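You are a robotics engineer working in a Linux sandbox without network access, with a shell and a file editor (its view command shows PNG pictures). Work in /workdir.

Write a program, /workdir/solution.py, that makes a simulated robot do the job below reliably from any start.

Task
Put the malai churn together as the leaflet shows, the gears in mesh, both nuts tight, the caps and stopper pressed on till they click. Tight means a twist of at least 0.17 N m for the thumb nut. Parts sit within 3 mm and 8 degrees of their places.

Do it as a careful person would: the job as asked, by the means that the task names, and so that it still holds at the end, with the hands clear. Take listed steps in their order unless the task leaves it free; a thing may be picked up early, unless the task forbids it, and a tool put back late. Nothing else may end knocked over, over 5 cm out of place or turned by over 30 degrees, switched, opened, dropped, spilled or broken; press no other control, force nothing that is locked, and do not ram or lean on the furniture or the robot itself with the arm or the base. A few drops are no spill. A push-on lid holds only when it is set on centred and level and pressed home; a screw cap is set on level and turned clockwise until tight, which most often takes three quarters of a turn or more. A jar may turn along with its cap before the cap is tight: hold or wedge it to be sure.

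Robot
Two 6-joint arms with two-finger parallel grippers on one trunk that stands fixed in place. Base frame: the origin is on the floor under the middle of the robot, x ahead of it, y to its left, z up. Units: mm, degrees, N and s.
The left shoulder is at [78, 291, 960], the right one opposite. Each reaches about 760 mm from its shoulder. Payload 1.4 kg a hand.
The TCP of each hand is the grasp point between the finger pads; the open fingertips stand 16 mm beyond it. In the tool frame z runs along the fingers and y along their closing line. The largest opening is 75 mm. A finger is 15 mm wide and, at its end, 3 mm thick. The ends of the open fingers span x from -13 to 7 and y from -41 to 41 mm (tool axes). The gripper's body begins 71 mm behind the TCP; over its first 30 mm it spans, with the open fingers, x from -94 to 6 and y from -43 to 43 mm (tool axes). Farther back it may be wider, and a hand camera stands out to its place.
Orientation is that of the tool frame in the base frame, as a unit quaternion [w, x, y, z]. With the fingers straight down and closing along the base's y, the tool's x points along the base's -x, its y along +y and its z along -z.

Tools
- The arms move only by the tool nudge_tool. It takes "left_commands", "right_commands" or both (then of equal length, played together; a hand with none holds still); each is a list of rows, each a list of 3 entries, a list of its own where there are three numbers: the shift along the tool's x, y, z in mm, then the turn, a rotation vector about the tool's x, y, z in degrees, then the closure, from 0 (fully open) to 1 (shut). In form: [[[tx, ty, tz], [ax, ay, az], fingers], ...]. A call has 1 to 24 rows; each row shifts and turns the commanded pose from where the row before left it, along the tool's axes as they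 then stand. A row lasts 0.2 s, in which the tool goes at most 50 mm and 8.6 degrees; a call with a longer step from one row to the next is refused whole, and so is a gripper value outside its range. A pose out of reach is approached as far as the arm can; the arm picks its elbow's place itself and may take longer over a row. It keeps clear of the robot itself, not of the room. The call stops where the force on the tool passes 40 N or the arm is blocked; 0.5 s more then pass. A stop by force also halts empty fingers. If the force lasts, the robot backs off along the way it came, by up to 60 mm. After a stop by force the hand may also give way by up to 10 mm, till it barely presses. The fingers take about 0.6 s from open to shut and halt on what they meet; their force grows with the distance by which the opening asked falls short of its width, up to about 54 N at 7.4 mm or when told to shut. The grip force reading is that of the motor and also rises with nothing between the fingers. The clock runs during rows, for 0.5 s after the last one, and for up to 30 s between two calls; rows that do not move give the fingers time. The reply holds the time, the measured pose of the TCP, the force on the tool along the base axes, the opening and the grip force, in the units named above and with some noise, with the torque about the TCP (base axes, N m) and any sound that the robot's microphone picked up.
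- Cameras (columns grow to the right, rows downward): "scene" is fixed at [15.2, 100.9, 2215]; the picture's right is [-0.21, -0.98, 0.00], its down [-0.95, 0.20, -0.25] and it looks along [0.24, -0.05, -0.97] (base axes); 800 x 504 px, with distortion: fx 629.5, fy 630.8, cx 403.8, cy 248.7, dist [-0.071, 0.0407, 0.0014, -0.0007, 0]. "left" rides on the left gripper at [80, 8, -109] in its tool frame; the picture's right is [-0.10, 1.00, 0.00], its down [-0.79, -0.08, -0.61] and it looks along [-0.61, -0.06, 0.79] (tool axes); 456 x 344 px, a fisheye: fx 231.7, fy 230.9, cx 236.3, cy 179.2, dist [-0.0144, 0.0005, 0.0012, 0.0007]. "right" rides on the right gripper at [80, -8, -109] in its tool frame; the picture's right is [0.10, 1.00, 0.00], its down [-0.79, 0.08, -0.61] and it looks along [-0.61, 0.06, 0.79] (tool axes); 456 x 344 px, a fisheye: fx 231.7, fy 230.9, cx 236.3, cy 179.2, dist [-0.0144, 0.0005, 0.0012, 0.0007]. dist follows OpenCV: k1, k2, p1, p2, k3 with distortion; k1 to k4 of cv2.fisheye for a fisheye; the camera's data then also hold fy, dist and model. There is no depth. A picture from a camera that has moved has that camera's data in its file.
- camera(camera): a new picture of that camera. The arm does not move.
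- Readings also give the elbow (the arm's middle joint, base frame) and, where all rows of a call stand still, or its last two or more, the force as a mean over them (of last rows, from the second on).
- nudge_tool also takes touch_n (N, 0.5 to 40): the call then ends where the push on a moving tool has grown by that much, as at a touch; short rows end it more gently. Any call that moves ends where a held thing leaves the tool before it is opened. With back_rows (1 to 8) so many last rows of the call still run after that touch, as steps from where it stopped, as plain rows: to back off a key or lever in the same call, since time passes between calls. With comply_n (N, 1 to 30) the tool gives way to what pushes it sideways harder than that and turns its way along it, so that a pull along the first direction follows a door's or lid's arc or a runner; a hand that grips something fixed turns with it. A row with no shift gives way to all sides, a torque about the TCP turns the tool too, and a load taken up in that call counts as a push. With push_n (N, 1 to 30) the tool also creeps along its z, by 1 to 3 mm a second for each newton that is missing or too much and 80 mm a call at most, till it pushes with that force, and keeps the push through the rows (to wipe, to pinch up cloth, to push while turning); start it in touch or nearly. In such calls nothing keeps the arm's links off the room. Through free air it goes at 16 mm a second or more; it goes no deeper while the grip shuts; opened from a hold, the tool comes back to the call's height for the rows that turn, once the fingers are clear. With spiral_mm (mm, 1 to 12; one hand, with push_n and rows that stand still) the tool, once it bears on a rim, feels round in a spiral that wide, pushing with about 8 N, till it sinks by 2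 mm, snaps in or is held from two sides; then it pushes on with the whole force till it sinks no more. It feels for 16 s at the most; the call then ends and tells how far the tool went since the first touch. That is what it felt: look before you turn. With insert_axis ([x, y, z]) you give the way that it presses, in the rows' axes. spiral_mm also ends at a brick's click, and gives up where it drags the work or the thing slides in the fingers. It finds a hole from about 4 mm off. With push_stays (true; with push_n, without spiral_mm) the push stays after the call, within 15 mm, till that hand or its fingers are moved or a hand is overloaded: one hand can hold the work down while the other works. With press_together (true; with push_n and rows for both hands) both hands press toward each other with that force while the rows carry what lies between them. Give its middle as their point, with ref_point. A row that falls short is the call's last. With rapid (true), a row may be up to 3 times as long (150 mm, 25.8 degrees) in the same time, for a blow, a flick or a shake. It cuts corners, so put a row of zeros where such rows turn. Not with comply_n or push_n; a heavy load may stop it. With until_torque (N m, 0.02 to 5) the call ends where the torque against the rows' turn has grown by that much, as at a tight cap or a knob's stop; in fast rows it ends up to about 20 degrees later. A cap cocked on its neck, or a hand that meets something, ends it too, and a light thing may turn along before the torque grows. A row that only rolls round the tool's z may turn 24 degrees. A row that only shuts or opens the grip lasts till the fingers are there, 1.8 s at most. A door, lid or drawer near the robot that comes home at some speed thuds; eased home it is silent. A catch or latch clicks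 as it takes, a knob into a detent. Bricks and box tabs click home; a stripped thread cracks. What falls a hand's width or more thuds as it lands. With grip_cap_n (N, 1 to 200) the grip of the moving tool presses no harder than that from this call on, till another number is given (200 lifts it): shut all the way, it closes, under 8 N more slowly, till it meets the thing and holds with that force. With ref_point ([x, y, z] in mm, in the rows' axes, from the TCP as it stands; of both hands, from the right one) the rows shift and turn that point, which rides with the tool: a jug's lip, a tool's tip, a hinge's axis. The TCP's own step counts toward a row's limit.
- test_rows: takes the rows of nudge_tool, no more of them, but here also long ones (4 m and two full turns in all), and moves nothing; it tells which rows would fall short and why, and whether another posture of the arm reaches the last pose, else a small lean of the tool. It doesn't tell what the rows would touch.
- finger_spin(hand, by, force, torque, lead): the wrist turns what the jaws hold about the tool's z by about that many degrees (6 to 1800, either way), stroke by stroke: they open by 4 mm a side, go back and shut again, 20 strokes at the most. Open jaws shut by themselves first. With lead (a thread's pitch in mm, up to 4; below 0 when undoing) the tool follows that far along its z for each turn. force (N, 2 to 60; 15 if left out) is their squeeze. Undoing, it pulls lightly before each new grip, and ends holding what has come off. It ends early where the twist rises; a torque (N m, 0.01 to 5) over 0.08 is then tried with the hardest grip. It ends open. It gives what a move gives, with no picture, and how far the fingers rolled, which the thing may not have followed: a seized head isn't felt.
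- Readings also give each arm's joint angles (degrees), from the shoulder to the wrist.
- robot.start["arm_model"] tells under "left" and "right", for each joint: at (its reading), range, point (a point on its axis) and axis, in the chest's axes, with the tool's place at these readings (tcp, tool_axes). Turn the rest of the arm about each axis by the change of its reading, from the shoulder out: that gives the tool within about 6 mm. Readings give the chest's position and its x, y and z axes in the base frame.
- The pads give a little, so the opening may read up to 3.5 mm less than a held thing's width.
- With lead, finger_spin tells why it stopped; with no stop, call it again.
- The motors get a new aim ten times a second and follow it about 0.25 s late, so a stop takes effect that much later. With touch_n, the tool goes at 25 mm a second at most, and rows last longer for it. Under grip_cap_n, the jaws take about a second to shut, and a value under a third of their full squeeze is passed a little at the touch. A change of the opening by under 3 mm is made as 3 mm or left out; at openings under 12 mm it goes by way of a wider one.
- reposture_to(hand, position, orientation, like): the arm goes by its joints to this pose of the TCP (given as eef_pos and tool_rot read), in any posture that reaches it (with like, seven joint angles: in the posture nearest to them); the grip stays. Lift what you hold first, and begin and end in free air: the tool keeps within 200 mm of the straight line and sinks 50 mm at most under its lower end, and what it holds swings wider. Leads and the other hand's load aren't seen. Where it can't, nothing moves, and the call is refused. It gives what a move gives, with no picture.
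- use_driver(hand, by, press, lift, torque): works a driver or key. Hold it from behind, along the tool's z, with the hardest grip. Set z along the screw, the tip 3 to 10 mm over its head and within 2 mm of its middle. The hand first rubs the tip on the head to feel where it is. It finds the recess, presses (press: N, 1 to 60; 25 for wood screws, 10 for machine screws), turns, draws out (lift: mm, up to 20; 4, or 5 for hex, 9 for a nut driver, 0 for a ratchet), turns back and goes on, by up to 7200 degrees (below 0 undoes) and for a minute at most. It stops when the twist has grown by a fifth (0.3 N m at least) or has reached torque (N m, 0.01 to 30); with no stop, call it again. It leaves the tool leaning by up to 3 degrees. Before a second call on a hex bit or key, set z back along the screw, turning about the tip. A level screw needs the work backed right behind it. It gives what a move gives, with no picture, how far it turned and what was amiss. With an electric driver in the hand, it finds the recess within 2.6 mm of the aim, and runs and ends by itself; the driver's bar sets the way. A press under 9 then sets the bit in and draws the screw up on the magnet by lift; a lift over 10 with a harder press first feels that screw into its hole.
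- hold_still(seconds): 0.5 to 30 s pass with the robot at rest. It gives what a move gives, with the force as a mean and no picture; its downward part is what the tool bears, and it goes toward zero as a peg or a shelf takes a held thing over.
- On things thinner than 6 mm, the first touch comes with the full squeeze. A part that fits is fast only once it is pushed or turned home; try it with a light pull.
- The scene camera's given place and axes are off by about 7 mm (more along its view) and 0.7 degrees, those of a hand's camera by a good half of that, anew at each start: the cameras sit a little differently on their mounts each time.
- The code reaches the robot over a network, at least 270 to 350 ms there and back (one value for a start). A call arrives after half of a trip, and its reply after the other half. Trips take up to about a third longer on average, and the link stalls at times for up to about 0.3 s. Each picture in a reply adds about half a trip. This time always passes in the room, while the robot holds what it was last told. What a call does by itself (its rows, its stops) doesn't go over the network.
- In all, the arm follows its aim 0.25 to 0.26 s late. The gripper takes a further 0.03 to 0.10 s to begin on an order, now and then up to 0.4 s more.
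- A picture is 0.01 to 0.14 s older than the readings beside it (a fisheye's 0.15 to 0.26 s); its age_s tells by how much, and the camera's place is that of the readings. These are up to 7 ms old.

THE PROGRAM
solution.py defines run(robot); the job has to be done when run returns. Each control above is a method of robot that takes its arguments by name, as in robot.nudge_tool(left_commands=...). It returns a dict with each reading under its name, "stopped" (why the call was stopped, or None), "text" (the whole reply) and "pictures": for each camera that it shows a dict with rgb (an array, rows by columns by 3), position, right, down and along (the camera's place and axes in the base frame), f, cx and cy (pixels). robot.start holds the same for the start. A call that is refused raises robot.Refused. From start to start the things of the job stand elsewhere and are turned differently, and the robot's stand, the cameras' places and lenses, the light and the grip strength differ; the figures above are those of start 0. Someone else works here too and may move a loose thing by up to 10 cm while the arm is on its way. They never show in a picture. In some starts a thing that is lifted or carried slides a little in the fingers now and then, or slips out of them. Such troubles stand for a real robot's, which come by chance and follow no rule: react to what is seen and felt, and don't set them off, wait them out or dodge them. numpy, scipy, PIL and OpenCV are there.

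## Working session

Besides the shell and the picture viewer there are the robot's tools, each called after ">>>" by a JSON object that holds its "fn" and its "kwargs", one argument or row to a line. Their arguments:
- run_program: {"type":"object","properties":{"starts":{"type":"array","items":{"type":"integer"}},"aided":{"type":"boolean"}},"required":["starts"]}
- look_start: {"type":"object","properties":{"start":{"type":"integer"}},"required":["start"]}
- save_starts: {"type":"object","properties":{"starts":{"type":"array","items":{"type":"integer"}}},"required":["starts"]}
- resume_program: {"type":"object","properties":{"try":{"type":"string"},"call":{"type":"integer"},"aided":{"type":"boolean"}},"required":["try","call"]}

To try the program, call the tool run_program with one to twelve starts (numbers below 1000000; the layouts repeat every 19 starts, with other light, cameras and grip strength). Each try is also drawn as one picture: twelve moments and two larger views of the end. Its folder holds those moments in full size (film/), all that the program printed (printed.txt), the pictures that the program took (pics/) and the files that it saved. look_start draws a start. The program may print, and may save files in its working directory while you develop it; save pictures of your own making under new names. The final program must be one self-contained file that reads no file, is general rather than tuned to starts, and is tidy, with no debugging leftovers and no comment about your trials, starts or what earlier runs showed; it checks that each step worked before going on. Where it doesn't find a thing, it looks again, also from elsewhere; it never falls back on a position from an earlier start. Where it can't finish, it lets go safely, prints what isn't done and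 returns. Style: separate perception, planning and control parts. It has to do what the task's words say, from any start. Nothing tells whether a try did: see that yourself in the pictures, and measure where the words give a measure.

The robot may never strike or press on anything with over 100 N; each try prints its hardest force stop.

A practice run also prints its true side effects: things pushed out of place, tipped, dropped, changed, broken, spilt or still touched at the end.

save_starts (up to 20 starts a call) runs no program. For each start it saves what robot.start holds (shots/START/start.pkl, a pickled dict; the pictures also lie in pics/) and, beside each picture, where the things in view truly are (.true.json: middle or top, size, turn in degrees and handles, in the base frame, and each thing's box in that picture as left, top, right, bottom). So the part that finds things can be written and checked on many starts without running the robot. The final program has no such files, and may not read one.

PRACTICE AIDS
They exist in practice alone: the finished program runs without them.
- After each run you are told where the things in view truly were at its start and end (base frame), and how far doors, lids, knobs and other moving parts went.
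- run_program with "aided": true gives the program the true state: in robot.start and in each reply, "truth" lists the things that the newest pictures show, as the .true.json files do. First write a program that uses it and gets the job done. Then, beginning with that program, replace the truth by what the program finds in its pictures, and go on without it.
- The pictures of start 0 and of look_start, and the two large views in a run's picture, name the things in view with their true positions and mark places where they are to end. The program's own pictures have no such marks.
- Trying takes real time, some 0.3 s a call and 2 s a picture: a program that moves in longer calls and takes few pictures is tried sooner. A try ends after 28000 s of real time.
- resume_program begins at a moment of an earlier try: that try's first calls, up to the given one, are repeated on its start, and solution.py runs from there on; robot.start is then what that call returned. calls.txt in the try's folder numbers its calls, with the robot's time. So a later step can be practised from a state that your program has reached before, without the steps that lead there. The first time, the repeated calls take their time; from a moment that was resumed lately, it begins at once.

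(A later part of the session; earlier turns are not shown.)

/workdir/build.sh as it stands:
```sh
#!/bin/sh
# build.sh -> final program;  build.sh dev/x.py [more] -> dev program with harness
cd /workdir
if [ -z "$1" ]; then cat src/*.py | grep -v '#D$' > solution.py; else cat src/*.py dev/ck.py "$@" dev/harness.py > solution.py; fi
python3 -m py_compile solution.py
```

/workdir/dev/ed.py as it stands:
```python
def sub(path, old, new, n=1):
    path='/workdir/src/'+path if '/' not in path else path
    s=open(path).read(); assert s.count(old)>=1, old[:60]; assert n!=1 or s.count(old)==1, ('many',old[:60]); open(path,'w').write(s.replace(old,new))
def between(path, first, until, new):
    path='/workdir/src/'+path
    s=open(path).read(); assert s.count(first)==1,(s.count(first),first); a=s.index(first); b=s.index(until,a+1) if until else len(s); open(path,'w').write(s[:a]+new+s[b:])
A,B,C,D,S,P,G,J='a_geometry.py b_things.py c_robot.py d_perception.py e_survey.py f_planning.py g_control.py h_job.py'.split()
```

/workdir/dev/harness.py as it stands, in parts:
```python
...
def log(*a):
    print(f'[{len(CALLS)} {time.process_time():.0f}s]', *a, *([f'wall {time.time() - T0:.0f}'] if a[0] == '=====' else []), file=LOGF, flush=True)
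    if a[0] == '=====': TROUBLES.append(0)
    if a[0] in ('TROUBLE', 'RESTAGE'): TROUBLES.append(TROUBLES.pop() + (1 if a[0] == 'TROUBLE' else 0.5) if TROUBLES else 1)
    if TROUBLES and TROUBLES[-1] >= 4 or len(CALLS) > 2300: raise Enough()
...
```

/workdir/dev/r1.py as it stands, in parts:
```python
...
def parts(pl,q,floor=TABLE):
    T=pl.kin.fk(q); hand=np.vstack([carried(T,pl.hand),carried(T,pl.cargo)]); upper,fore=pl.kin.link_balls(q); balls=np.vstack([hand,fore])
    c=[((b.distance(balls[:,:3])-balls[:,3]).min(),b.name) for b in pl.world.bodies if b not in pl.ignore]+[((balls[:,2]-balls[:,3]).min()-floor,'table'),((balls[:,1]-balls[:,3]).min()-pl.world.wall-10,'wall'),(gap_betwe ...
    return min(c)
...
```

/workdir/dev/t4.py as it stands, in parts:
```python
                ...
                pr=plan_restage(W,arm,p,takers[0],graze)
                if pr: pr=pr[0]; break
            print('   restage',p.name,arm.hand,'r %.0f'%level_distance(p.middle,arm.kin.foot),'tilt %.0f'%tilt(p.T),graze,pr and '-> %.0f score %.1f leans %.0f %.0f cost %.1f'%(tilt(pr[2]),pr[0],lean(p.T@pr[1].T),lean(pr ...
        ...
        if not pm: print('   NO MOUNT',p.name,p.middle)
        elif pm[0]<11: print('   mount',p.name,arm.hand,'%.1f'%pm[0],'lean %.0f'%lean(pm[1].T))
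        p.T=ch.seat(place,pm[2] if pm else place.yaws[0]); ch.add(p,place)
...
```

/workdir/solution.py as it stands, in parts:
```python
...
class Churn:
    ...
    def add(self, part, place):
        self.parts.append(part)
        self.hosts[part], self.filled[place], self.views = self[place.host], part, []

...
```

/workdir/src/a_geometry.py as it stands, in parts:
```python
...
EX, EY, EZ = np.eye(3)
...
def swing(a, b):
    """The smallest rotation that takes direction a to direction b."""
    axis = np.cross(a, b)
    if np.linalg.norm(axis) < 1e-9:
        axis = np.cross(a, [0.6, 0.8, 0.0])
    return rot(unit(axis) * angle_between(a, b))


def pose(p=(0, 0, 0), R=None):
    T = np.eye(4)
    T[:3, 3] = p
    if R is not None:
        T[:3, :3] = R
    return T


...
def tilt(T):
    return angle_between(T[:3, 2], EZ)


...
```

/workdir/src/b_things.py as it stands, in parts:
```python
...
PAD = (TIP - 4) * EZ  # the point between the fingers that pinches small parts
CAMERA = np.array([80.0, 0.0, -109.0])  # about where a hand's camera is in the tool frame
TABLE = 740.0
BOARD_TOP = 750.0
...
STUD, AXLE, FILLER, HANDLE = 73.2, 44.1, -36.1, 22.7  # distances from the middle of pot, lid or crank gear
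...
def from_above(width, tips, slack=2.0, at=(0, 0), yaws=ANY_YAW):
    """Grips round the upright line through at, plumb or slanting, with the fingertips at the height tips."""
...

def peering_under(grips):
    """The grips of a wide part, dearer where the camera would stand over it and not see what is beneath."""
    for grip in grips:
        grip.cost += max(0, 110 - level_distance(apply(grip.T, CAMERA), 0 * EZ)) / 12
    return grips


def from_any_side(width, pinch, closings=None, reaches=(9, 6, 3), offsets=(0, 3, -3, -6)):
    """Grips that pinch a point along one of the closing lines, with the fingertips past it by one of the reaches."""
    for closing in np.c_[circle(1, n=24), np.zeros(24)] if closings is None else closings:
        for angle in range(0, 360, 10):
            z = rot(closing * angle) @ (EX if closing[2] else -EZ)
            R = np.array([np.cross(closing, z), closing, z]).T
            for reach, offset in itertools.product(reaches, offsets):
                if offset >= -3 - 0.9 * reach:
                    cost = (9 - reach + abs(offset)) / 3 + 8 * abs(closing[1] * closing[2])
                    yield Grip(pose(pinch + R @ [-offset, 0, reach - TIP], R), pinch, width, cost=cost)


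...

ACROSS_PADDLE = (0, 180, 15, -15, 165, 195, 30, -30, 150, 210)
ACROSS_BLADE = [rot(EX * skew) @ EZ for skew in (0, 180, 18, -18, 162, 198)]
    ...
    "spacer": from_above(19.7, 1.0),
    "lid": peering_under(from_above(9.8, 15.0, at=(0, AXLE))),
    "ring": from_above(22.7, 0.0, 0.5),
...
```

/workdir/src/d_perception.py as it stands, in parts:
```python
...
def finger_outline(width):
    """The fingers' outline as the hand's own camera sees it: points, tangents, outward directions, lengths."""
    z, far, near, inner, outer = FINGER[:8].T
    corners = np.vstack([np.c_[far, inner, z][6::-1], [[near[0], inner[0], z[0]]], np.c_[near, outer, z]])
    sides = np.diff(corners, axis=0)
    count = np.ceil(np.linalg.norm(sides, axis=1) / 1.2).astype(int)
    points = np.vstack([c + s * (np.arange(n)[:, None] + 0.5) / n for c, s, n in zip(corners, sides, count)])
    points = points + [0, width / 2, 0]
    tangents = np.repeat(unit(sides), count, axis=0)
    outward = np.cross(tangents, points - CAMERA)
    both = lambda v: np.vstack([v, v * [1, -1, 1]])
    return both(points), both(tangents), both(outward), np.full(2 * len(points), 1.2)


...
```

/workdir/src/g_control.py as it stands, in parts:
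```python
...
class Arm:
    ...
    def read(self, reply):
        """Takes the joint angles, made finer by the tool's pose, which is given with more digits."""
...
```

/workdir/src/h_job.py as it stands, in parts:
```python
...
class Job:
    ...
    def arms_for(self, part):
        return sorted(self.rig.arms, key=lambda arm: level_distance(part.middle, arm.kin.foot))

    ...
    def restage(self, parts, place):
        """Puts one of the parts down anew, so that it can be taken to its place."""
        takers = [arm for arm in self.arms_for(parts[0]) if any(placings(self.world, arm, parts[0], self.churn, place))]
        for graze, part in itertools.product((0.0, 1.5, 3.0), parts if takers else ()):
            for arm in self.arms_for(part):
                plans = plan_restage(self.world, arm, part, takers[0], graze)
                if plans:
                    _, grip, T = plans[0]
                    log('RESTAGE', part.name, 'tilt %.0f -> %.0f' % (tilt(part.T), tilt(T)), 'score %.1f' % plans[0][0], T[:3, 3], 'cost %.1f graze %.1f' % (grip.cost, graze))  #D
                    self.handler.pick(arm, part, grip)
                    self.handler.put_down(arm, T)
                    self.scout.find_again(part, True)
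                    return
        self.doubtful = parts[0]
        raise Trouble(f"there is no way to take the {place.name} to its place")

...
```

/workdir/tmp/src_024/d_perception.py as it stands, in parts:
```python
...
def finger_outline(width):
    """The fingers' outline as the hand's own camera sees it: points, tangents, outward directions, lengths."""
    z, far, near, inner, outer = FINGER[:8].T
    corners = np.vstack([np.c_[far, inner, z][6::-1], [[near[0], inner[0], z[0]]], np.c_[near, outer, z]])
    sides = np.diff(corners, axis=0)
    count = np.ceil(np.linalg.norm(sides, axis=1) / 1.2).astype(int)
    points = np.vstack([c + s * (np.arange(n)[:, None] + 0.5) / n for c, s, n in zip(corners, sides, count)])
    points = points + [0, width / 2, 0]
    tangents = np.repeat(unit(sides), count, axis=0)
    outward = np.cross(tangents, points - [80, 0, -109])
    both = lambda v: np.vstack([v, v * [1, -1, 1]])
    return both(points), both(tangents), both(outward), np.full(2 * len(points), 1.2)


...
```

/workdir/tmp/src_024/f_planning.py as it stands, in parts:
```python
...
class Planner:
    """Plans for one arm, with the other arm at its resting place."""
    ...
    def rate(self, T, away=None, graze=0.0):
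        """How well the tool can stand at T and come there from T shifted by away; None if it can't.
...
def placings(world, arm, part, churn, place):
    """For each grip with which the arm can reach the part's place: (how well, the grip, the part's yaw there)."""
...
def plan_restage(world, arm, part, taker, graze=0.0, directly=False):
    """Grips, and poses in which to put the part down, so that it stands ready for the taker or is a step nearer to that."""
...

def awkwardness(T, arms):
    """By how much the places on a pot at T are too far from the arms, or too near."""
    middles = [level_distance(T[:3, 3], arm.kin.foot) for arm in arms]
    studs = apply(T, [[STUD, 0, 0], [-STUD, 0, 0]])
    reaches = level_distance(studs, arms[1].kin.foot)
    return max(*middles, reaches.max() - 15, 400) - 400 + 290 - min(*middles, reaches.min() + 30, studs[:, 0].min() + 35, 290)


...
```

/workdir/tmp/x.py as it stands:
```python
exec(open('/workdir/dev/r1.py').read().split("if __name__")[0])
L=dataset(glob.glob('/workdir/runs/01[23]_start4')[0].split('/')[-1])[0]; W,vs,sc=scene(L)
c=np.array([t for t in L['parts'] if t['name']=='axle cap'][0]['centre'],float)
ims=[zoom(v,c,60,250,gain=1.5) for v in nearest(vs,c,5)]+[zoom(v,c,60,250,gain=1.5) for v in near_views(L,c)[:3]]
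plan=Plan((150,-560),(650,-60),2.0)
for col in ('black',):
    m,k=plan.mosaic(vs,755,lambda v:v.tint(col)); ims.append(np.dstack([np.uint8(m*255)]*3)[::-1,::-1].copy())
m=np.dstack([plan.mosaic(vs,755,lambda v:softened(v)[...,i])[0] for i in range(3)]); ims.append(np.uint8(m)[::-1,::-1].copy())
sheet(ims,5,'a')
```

View /workdir/tmp/a.png

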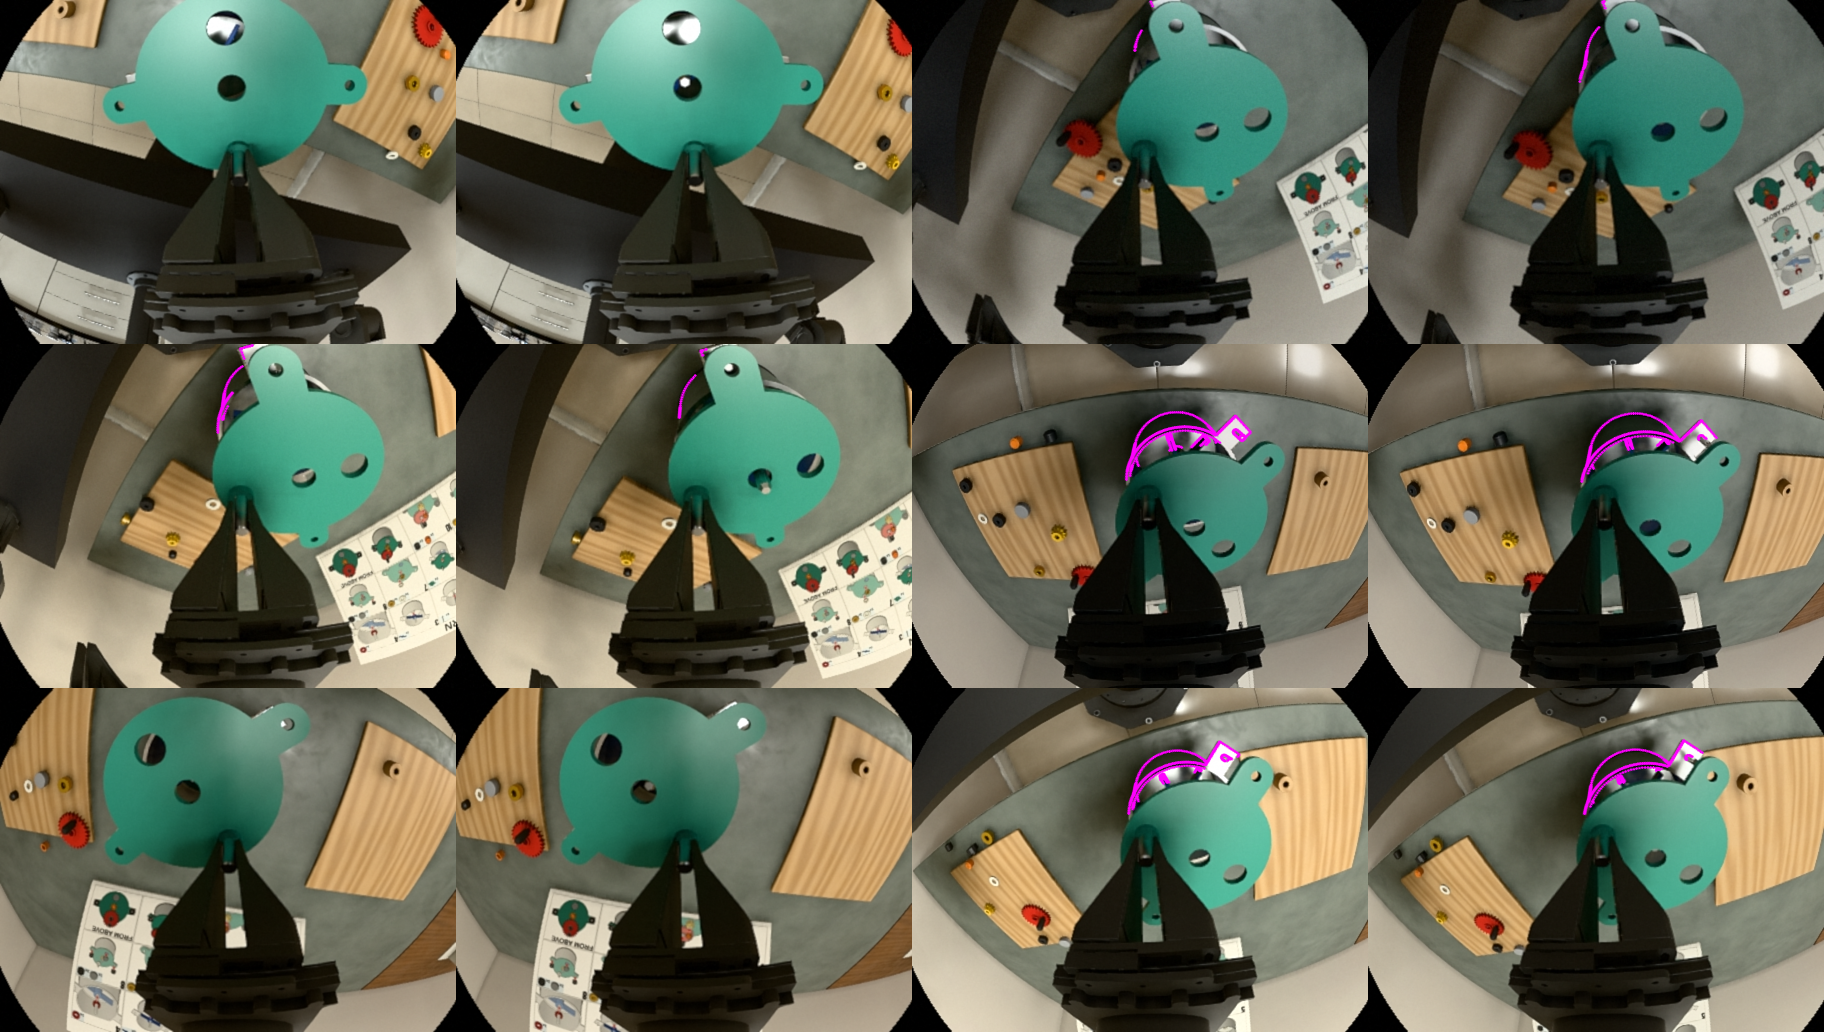

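```bash
cd /workdir; cat > /tmp/e3.py <<'EOF'
exec(open('/workdir/dev/ed.py').read())
between(B,"def peering_under(grips):","def from_any_side(","")
sub(B,'''peering_under(from_above(9.8, 15.0, at=(0, AXLE))),''','''from_above(9.8, 15.0, at=(0, AXLE), yaws=PAST_THE_LID),''')
sub(B,'''ACROSS_PADDLE = (''','''PAST_THE_LID = range(-150, -29, 15)  # at these yaws the camera sees the pot beside the lid in the hand
ACROSS_PADDLE = (''')
sub(B,'''CAMERA = np.array([80.0, 0.0, -109.0])  # about where a hand's camera is in the tool frame
''','')
sub(D,"points - CAMERA)","points - [80, 0, -109])")
sub(P,'''def awkwardness(T, arms):''','''def handiest(plans, world, taker, part, grips):
    """The first plan after which the taker can take the part by one of the grips, or else the very first."""
    planner = Planner(world, taker, grips[0].width + 12, [part])
    for plan in plans:
        T = plan[2]
        settled = pose(T[:3, 3], swing(T[:3, 2], EZ) @ T[:3, :3])
        if tilt(T) > 45 or sum(planner.rate(settled @ grip.T) is not None for grip in grips) >= len(grips) / 3:
            return plan
    return plans[0]


def awkwardness(T, arms):''')
between(J,"        takers = [arm for arm in self.arms_for(parts[0])","                    log('RESTAGE'",'''        takers = ((arm, [grip for _, grip, _ in placings(self.world, arm, parts[0], self.churn, place)])
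                  for arm in self.arms_for(parts[0]))
        taker, grips = next(((arm, grips) for arm, grips in takers if grips), (None, None))
        for graze, part in itertools.product((0.0, 1.5, 3.0), parts if taker else ()):
            for arm in self.arms_for(part):
                plans = plan_restage(self.world, arm, part, taker, graze)
                if plans:
                    _, grip, T = handiest(plans, self.world, taker, part, list(dict.fromkeys(grips)))
''')
EOF
python3 /tmp/e3.py
python3 - <<'EOF'
s=open('/workdir/dev/t4.py').read()
s=s.replace("if pr: pr=pr[0]; break","if pr: t1=time.time(); n0=len(pr); p0=pr[0]; pr=handiest(pr,W,takers[0],p,list(dict.fromkeys(g for _,g,_ in placings(W,takers[0],p,ch,place)))); print('      handiest %.1f of %.1f, %.1fs'%(pr[0],p0[0],time.time()-t1)); break")
s=s.replace("elif pm[0]<11:","elif pm[0]<11 or p.name=='lid':")
open('/workdir/dev/t4.py','w').write(s)
EOF
python3 dev/t4.py 0 1 2 3 4 5 > tmp/o1.txt 2>&1 & python3 dev/t4.py 6 7 8 9 10 11 > tmp/o2.txt 2>&1; wait; cat tmp/o1.txt tmp/o2.txt
```

```text
0 pot [464.  73.] awk 188 ('left', array([360.,   0.]), 'awk 25', 'lean 10') 0.3s
      handiest 4.3 of 4.3, 0.1s
   restage paddle left r 273 tilt 88 0 -> 35 score 4.3 leans 17 37 cost 4.0 0.9s
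      handiest 2.8 of 2.8, 0.1s
   restage paddle left r 337 tilt 89 0 -> 145 score 2.8 leans 22 37 cost 4.0 0.8s
   mount lid left 16.2 lean 13
      handiest 12.5 of 12.5, 0.4s
   restage gear right r 268 tilt 38 0 -> 0 score 12.5 leans 8 30 cost 2.0 1.2s
   total 8s
1 pot [383. -16.] awk 83 ('right', array([310., -10.]), 'awk 2', 'lean 10') 0.3s
      handiest 16.2 of 16.8, 0.4s
   restage lid left r 516 tilt 8 0 -> 0 score 16.2 leans 32 40 cost 0.0 1.6s
   mount lid left 13.7 lean 13
      handiest 8.0 of 8.0, 0.6s
   restage ring right r 214 tilt 35 1.5 -> 15 score 8.0 leans 9 25 cost 2.5 5.3s
      handiest 8.8 of 8.8, 0.2s
   restage axle cap right r 527 tilt 180 0 -> 100 score 8.8 leans 40 40 cost 1.0 2.1s
      handiest 10.6 of 10.6, 0.4s
   restage axle cap right r 350 tilt 90 0 -> 20 score 10.6 leans 30 40 cost 1.0 3.0s
   total 16s
2 pot [309. 119.] awk 97 ('left', array([320.,   0.]), 'awk 3', 'lean 10') 0.3s
      handiest 15.8 of 15.8, 0.3s
   restage paddle left r 177 tilt 12 0 -> 5 score 15.8 leans 28 35 cost 0.0 1.3s
      handiest 18.3 of 18.3, 0.3s
   restage lid left r 468 tilt 9 0 -> 0 score 18.3 leans 9 0 cost 0.0 1.6s
   mount lid left 18.1 lean 0
      handiest 9.4 of 9.4, 0.6s
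   restage ring right r 481 tilt 49 0 -> 15 score 9.4 leans 12 35 cost 2.5 1.2s
   strokes [(19, 0), (18, 0)]
      handiest 1.2 of 1.2, 1.7s
   restage gear left r 467 tilt 26 0 -> 30 score 1.2 leans 46 40 cost 1.0 8.3s
      handiest 7.1 of 7.1, 0.3s
   restage spindle cap right r 473 tilt 180 0 -> 100 score 7.1 leans 30 50 cost 1.0 2.4s
      handiest 10.0 of 10.0, 0.6s
   restage spindle cap right r 350 tilt 90 0 -> 20 score 10.0 leans 20 50 cost 2.0 3.5s
   total 22s
3 pot [485. 119.] awk 208 ('left', array([360.,  60.]), 'awk 74', 'lean 10') 0.2s
      handiest 2.4 of 2.4, 0.1s
   restage paddle left r 467 tilt 89 0 -> 145 score 2.4 leans 19 38 cost 4.0 0.5s
      handiest 6.4 of 6.4, 0.1s
   restage paddle left r 288 tilt 90 0 -> 145 score 6.4 leans 22 37 cost 4.0 0.8s
   mount lid left 15.2 lean 13
   missing stopper
   strokes [(21, 9), (17, 18)]
      handiest 18.7 of 18.7, 0.4s
   restage crank right r 308 tilt 15 0 -> 0 score 18.7 leans 15 0 cost 0.0 1.9s
      handiest 12.9 of 12.9, 0.3s
   restage axle cap right r 576 tilt 0 0 -> 5 score 12.9 leans 30 25 cost 1.0 1.8s
   total 9s
4 pot [395.  43.] awk 79 ('left', array([320.,   0.]), 'awk 0', 'lean 10') 0.3s
      handiest 4.0 of 4.0, 0.1s
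   restage paddle left r 240 tilt 88 0 -> 145 score 4.0 leans 23 37 cost 4.0 0.7s
   mount lid left 10.9 lean 0
   total 7s
5 pot [429.  27.] awk 121 ('left', array([320.,   0.]), 'awk 0', 'lean 10') 0.3s
   mount lid left 17.8 lean 0
      handiest 15.7 of 15.7, 0.3s
   restage bush right r 222 tilt 84 0 -> 90 score 15.7 leans 19 10 cost 1.0 1.5s
      handiest 11.3 of 11.3, 0.6s
   restage bush right r 351 tilt 90 0 -> 20 score 11.3 leans 40 30 cost 0.0 2.6s
      handiest 12.8 of 12.8, 0.6s
   restage nut right r 503 tilt 87 0 -> 10 score 12.8 leans 38 40 cost 1.0 1.0s
      handiest 9.5 of 9.5, 0.5s
   restage gear right r 198 tilt 38 0 -> 20 score 9.5 leans 17 30 cost 1.0 1.2s
   total 11s
6 pot [397.  56.] awk 122 ('left', array([320.,   0.]), 'awk 0', 'lean 0') 0.3s
      handiest 15.4 of 15.4, 0.1s
   restage paddle left r 237 tilt 1 0 -> 0 score 15.4 leans 1 0 cost 2.0 1.5s
   mount spacer left 8.9 lean 0
      handiest 19.0 of 19.0, 0.2s
   restage paddle left r 289 tilt 12 0 -> 0 score 19.0 leans 6 10 cost 0.0 1.2s
   mount lid left 17.2 lean 0
   missing bush
      handiest 11.6 of 11.6, 2.9s
   restage stopper right r 200 tilt 34 0 -> 15 score 11.6 leans 19 35 cost 0.0 3.6s
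   mount stopper right 10.3 lean 26
   strokes [(19, 0), (19, 0)]
   total 12s
7 pot [454. -52.] awk 129 ('left', array([320.,   0.]), 'awk 2', 'lean 10') 0.3s
      handiest 19.2 of 19.2, 0.3s
   restage lid left r 483 tilt 7 0 -> 0 score 19.2 leans 13 20 cost 0.0 1.6s
   mount lid left 17.4 lean 0
   strokes [(19, 0), (18, 0)]
   total 8s
8 pot [392.  57.] awk 140 ('left', array([310.,   0.]), 'awk 0', 'lean 10') 0.3s
      handiest 12.1 of 12.1, 0.4s
   restage spacer left r 590 tilt 0 0 -> 5 score 12.1 leans 30 25 cost 3.0 1.7s
   mount lid left 16.5 lean 0
      handiest 15.9 of 15.9, 0.3s
   restage bush right r 200 tilt 89 0 -> 90 score 15.9 leans 11 10 cost 2.0 1.6s
      handiest 10.1 of 10.1, 0.6s
   restage bush right r 320 tilt 90 0 -> 20 score 10.1 leans 40 30 cost 0.0 2.7s
      handiest 12.4 of 12.4, 0.6s
   restage stopper right r 499 tilt 54 0 -> 20 score 12.4 leans 16 50 cost 1.0 1.2s
   total 12s
9 pot [430.   3.] awk 136 ('left', array([360.,   0.]), 'awk 24', 'lean 10') 0.3s
   mount paddle left 9.7 lean 0
      handiest 17.7 of 17.7, 0.3s
   restage lid left r 565 tilt 9 0 -> 0 score 17.7 leans 22 30 cost 0.0 1.6s
   mount lid left 16.4 lean 0
      handiest 14.9 of 14.9, 0.2s
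   restage axle cap right r 287 tilt 88 0 -> 90 score 14.9 leans 8 10 cost 1.0 1.3s
      handiest 11.1 of 11.1, 0.4s
   restage axle cap right r 350 tilt 90 0 -> 20 score 11.1 leans 40 30 cost 1.0 2.3s
   total 10s
10 pot [378.  -4.] awk 79 ('left', array([320.,   0.]), 'awk 0', 'lean 10') 0.3s
      handiest 19.5 of 19.5, 0.1s
   restage paddle left r 388 tilt 6 0 -> 0 score 19.5 leans 6 0 cost 0.0 1.0s
      handiest 11.2 of 11.2, 0.4s
   restage spacer left r 235 tilt 43 0 -> 5 score 11.2 leans 13 35 cost 2.0 1.1s
      handiest 5.4 of 5.4, 0.2s
   restage paddle left r 134 tilt 89 0 -> 35 score 5.4 leans 20 37 cost 4.0 0.7s
   mount lid left 15.2 lean 0
      handiest 6.7 of 6.7, 0.4s
   restage spindle cap right r 447 tilt 180 0 -> 100 score 6.7 leans 40 40 cost 1.0 2.3s
      handiest 8.6 of 8.6, 0.7s
   restage spindle cap right r 350 tilt 90 0 -> 20 score 8.6 leans 30 40 cost 1.0 3.3s
   total 12s
11 pot [477.  50.] awk 151 ('left', array([410.,   0.]), 'awk 67', 'lean 10') 0.2s
   mount spacer left 10.8 lean 26
      handiest 5.0 of 5.0, 0.2s
   restage paddle left r 311 tilt 88 0 -> 35 score 5.0 leans 19 37 cost 4.0 1.1s
   mount lid left 13.3 lean 26
      handiest 13.6 of 13.6, 0.5s
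   restage nut right r 574 tilt 0 0 -> 5 score 13.6 leans 30 25 cost 0.0 2.4s
      handiest 16.5 of 17.9, 1.7s
   restage crank right r 547 tilt 0 0 -> 0 score 16.5 leans 30 30 cost 0.0 3.7s
      handiest 10.0 of 10.0, 0.4s
   restage axle cap right r 597 tilt 0 0 -> 5 score 10.0 leans 40 35 cost 1.0 1.8s
   total 13s
```

```bash
cd /workdir; ./build.sh dev/none.py; python3 -m pyflakes solution.py 2>&1 | head -5; cat > dev/names.py <<'EOF'
"""crude check for undefined globals and attributes"""
import ast, builtins, sys, symtable
src=open('/workdir/solution.py').read(); t=ast.parse(src)
top=symtable.symtable(src,'s','exec'); G={s.get_name() for s in top.get_symbols() if s.is_assigned() or s.is_imported() or s.is_namespace()}|set(dir(builtins))
used=set()
def walk(tb):
    for s in tb.get_symbols():
        if s.is_referenced() and (s.is_global() or tb is top):
            used.add(s.get_name())
            if s.get_name() not in G: print('undefined',s.get_name(),tb.get_name())
        if tb.get_type()=='function' and s.is_local() and not s.is_referenced() and not s.is_parameter() and not s.get_name().startswith('_') and not any(s.get_name() in [x.get_name() for x in c.get_symbols()] for c in tb.get_children()): print('unused local',s.get_name(),tb.get_name())
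    for c in tb.get_children(): walk(c)
walk(top)
print('unused globals',[s.get_name() for s in top.get_symbols() if s.get_name() not in used])
attrs={n.attr for n in ast.walk(t) if isinstance(n,ast.Attribute) and isinstance(n.ctx,ast.Load)}
defs={n.name for c in ast.walk(t) if isinstance(c,ast.ClassDef) for n in c.body if isinstance(n,ast.FunctionDef)}
stores={n.attr for n in ast.walk(t) if isinstance(n,ast.Attribute) and isinstance(n.ctx,ast.Store)}|{x.id for c in ast.walk(t) if isinstance(c,ast.ClassDef) for n in c.body if isinstance(n,ast.Assign) for y in n.targets for x in ast.walk(y) if isinstance(x,ast.Name)}
print('unused methods/attrs',[d for d in defs|stores if d not in attrs and not d.startswith('__')])
import numpy,cv2,math,itertools,functools,copy
known=set().union(*[dir(x) for x in (numpy,numpy.ndarray,numpy.linalg,numpy.random,numpy.random.Generator,cv2,math,itertools,functools,copy,str,list,dict,set,complex)])
print('unknown attrs',sorted(attrs-defs-stores-known))
EOF
python3 dev/names.py; cp -r src tmp/src_025
```

```text
python3.13: No module named pyflakes
unused local reach rasterise
unused local at slopes
unused local xy ridges
unused local crest ridges
unused local side mask_robot
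unused local z mask_robot
unused local inner mask_robot
unused local outer mask_robot
unused local z0 past_cargo
unused local z1 past_cargo
unused local a table_colour
unused local b table_colour
unused local pinch best_shifted
unused local shifts see_held
unused local shift follow_nut
unused local inward raised
unused local outward stroke
unused local slant stroke
unused local cost transfers
unused local options plan_pot
unused local stops follow
unused local rest dip
unused local rest press
unused local pressing press
unused local aim press
unused globals ['load_ck']
unused methods/attrs ['persistent_load', 'persistent_id', 'folder', 'on_level', 'reducer_override']
unknown attrs ['BytesIO', 'Pickler', 'Unpickler', '__dict__', '__module__', '_getframe', 'as_matrix', 'as_quat', 'co_name', 'decompress', 'dirname', 'f_code', 'f_locals', 'format_exc', 'from_matrix', 'from_quat', 'getrusage', 'getvalue', 'glob', 'path', 'process_time', 'ru_maxrss', 'time', 'write']
```

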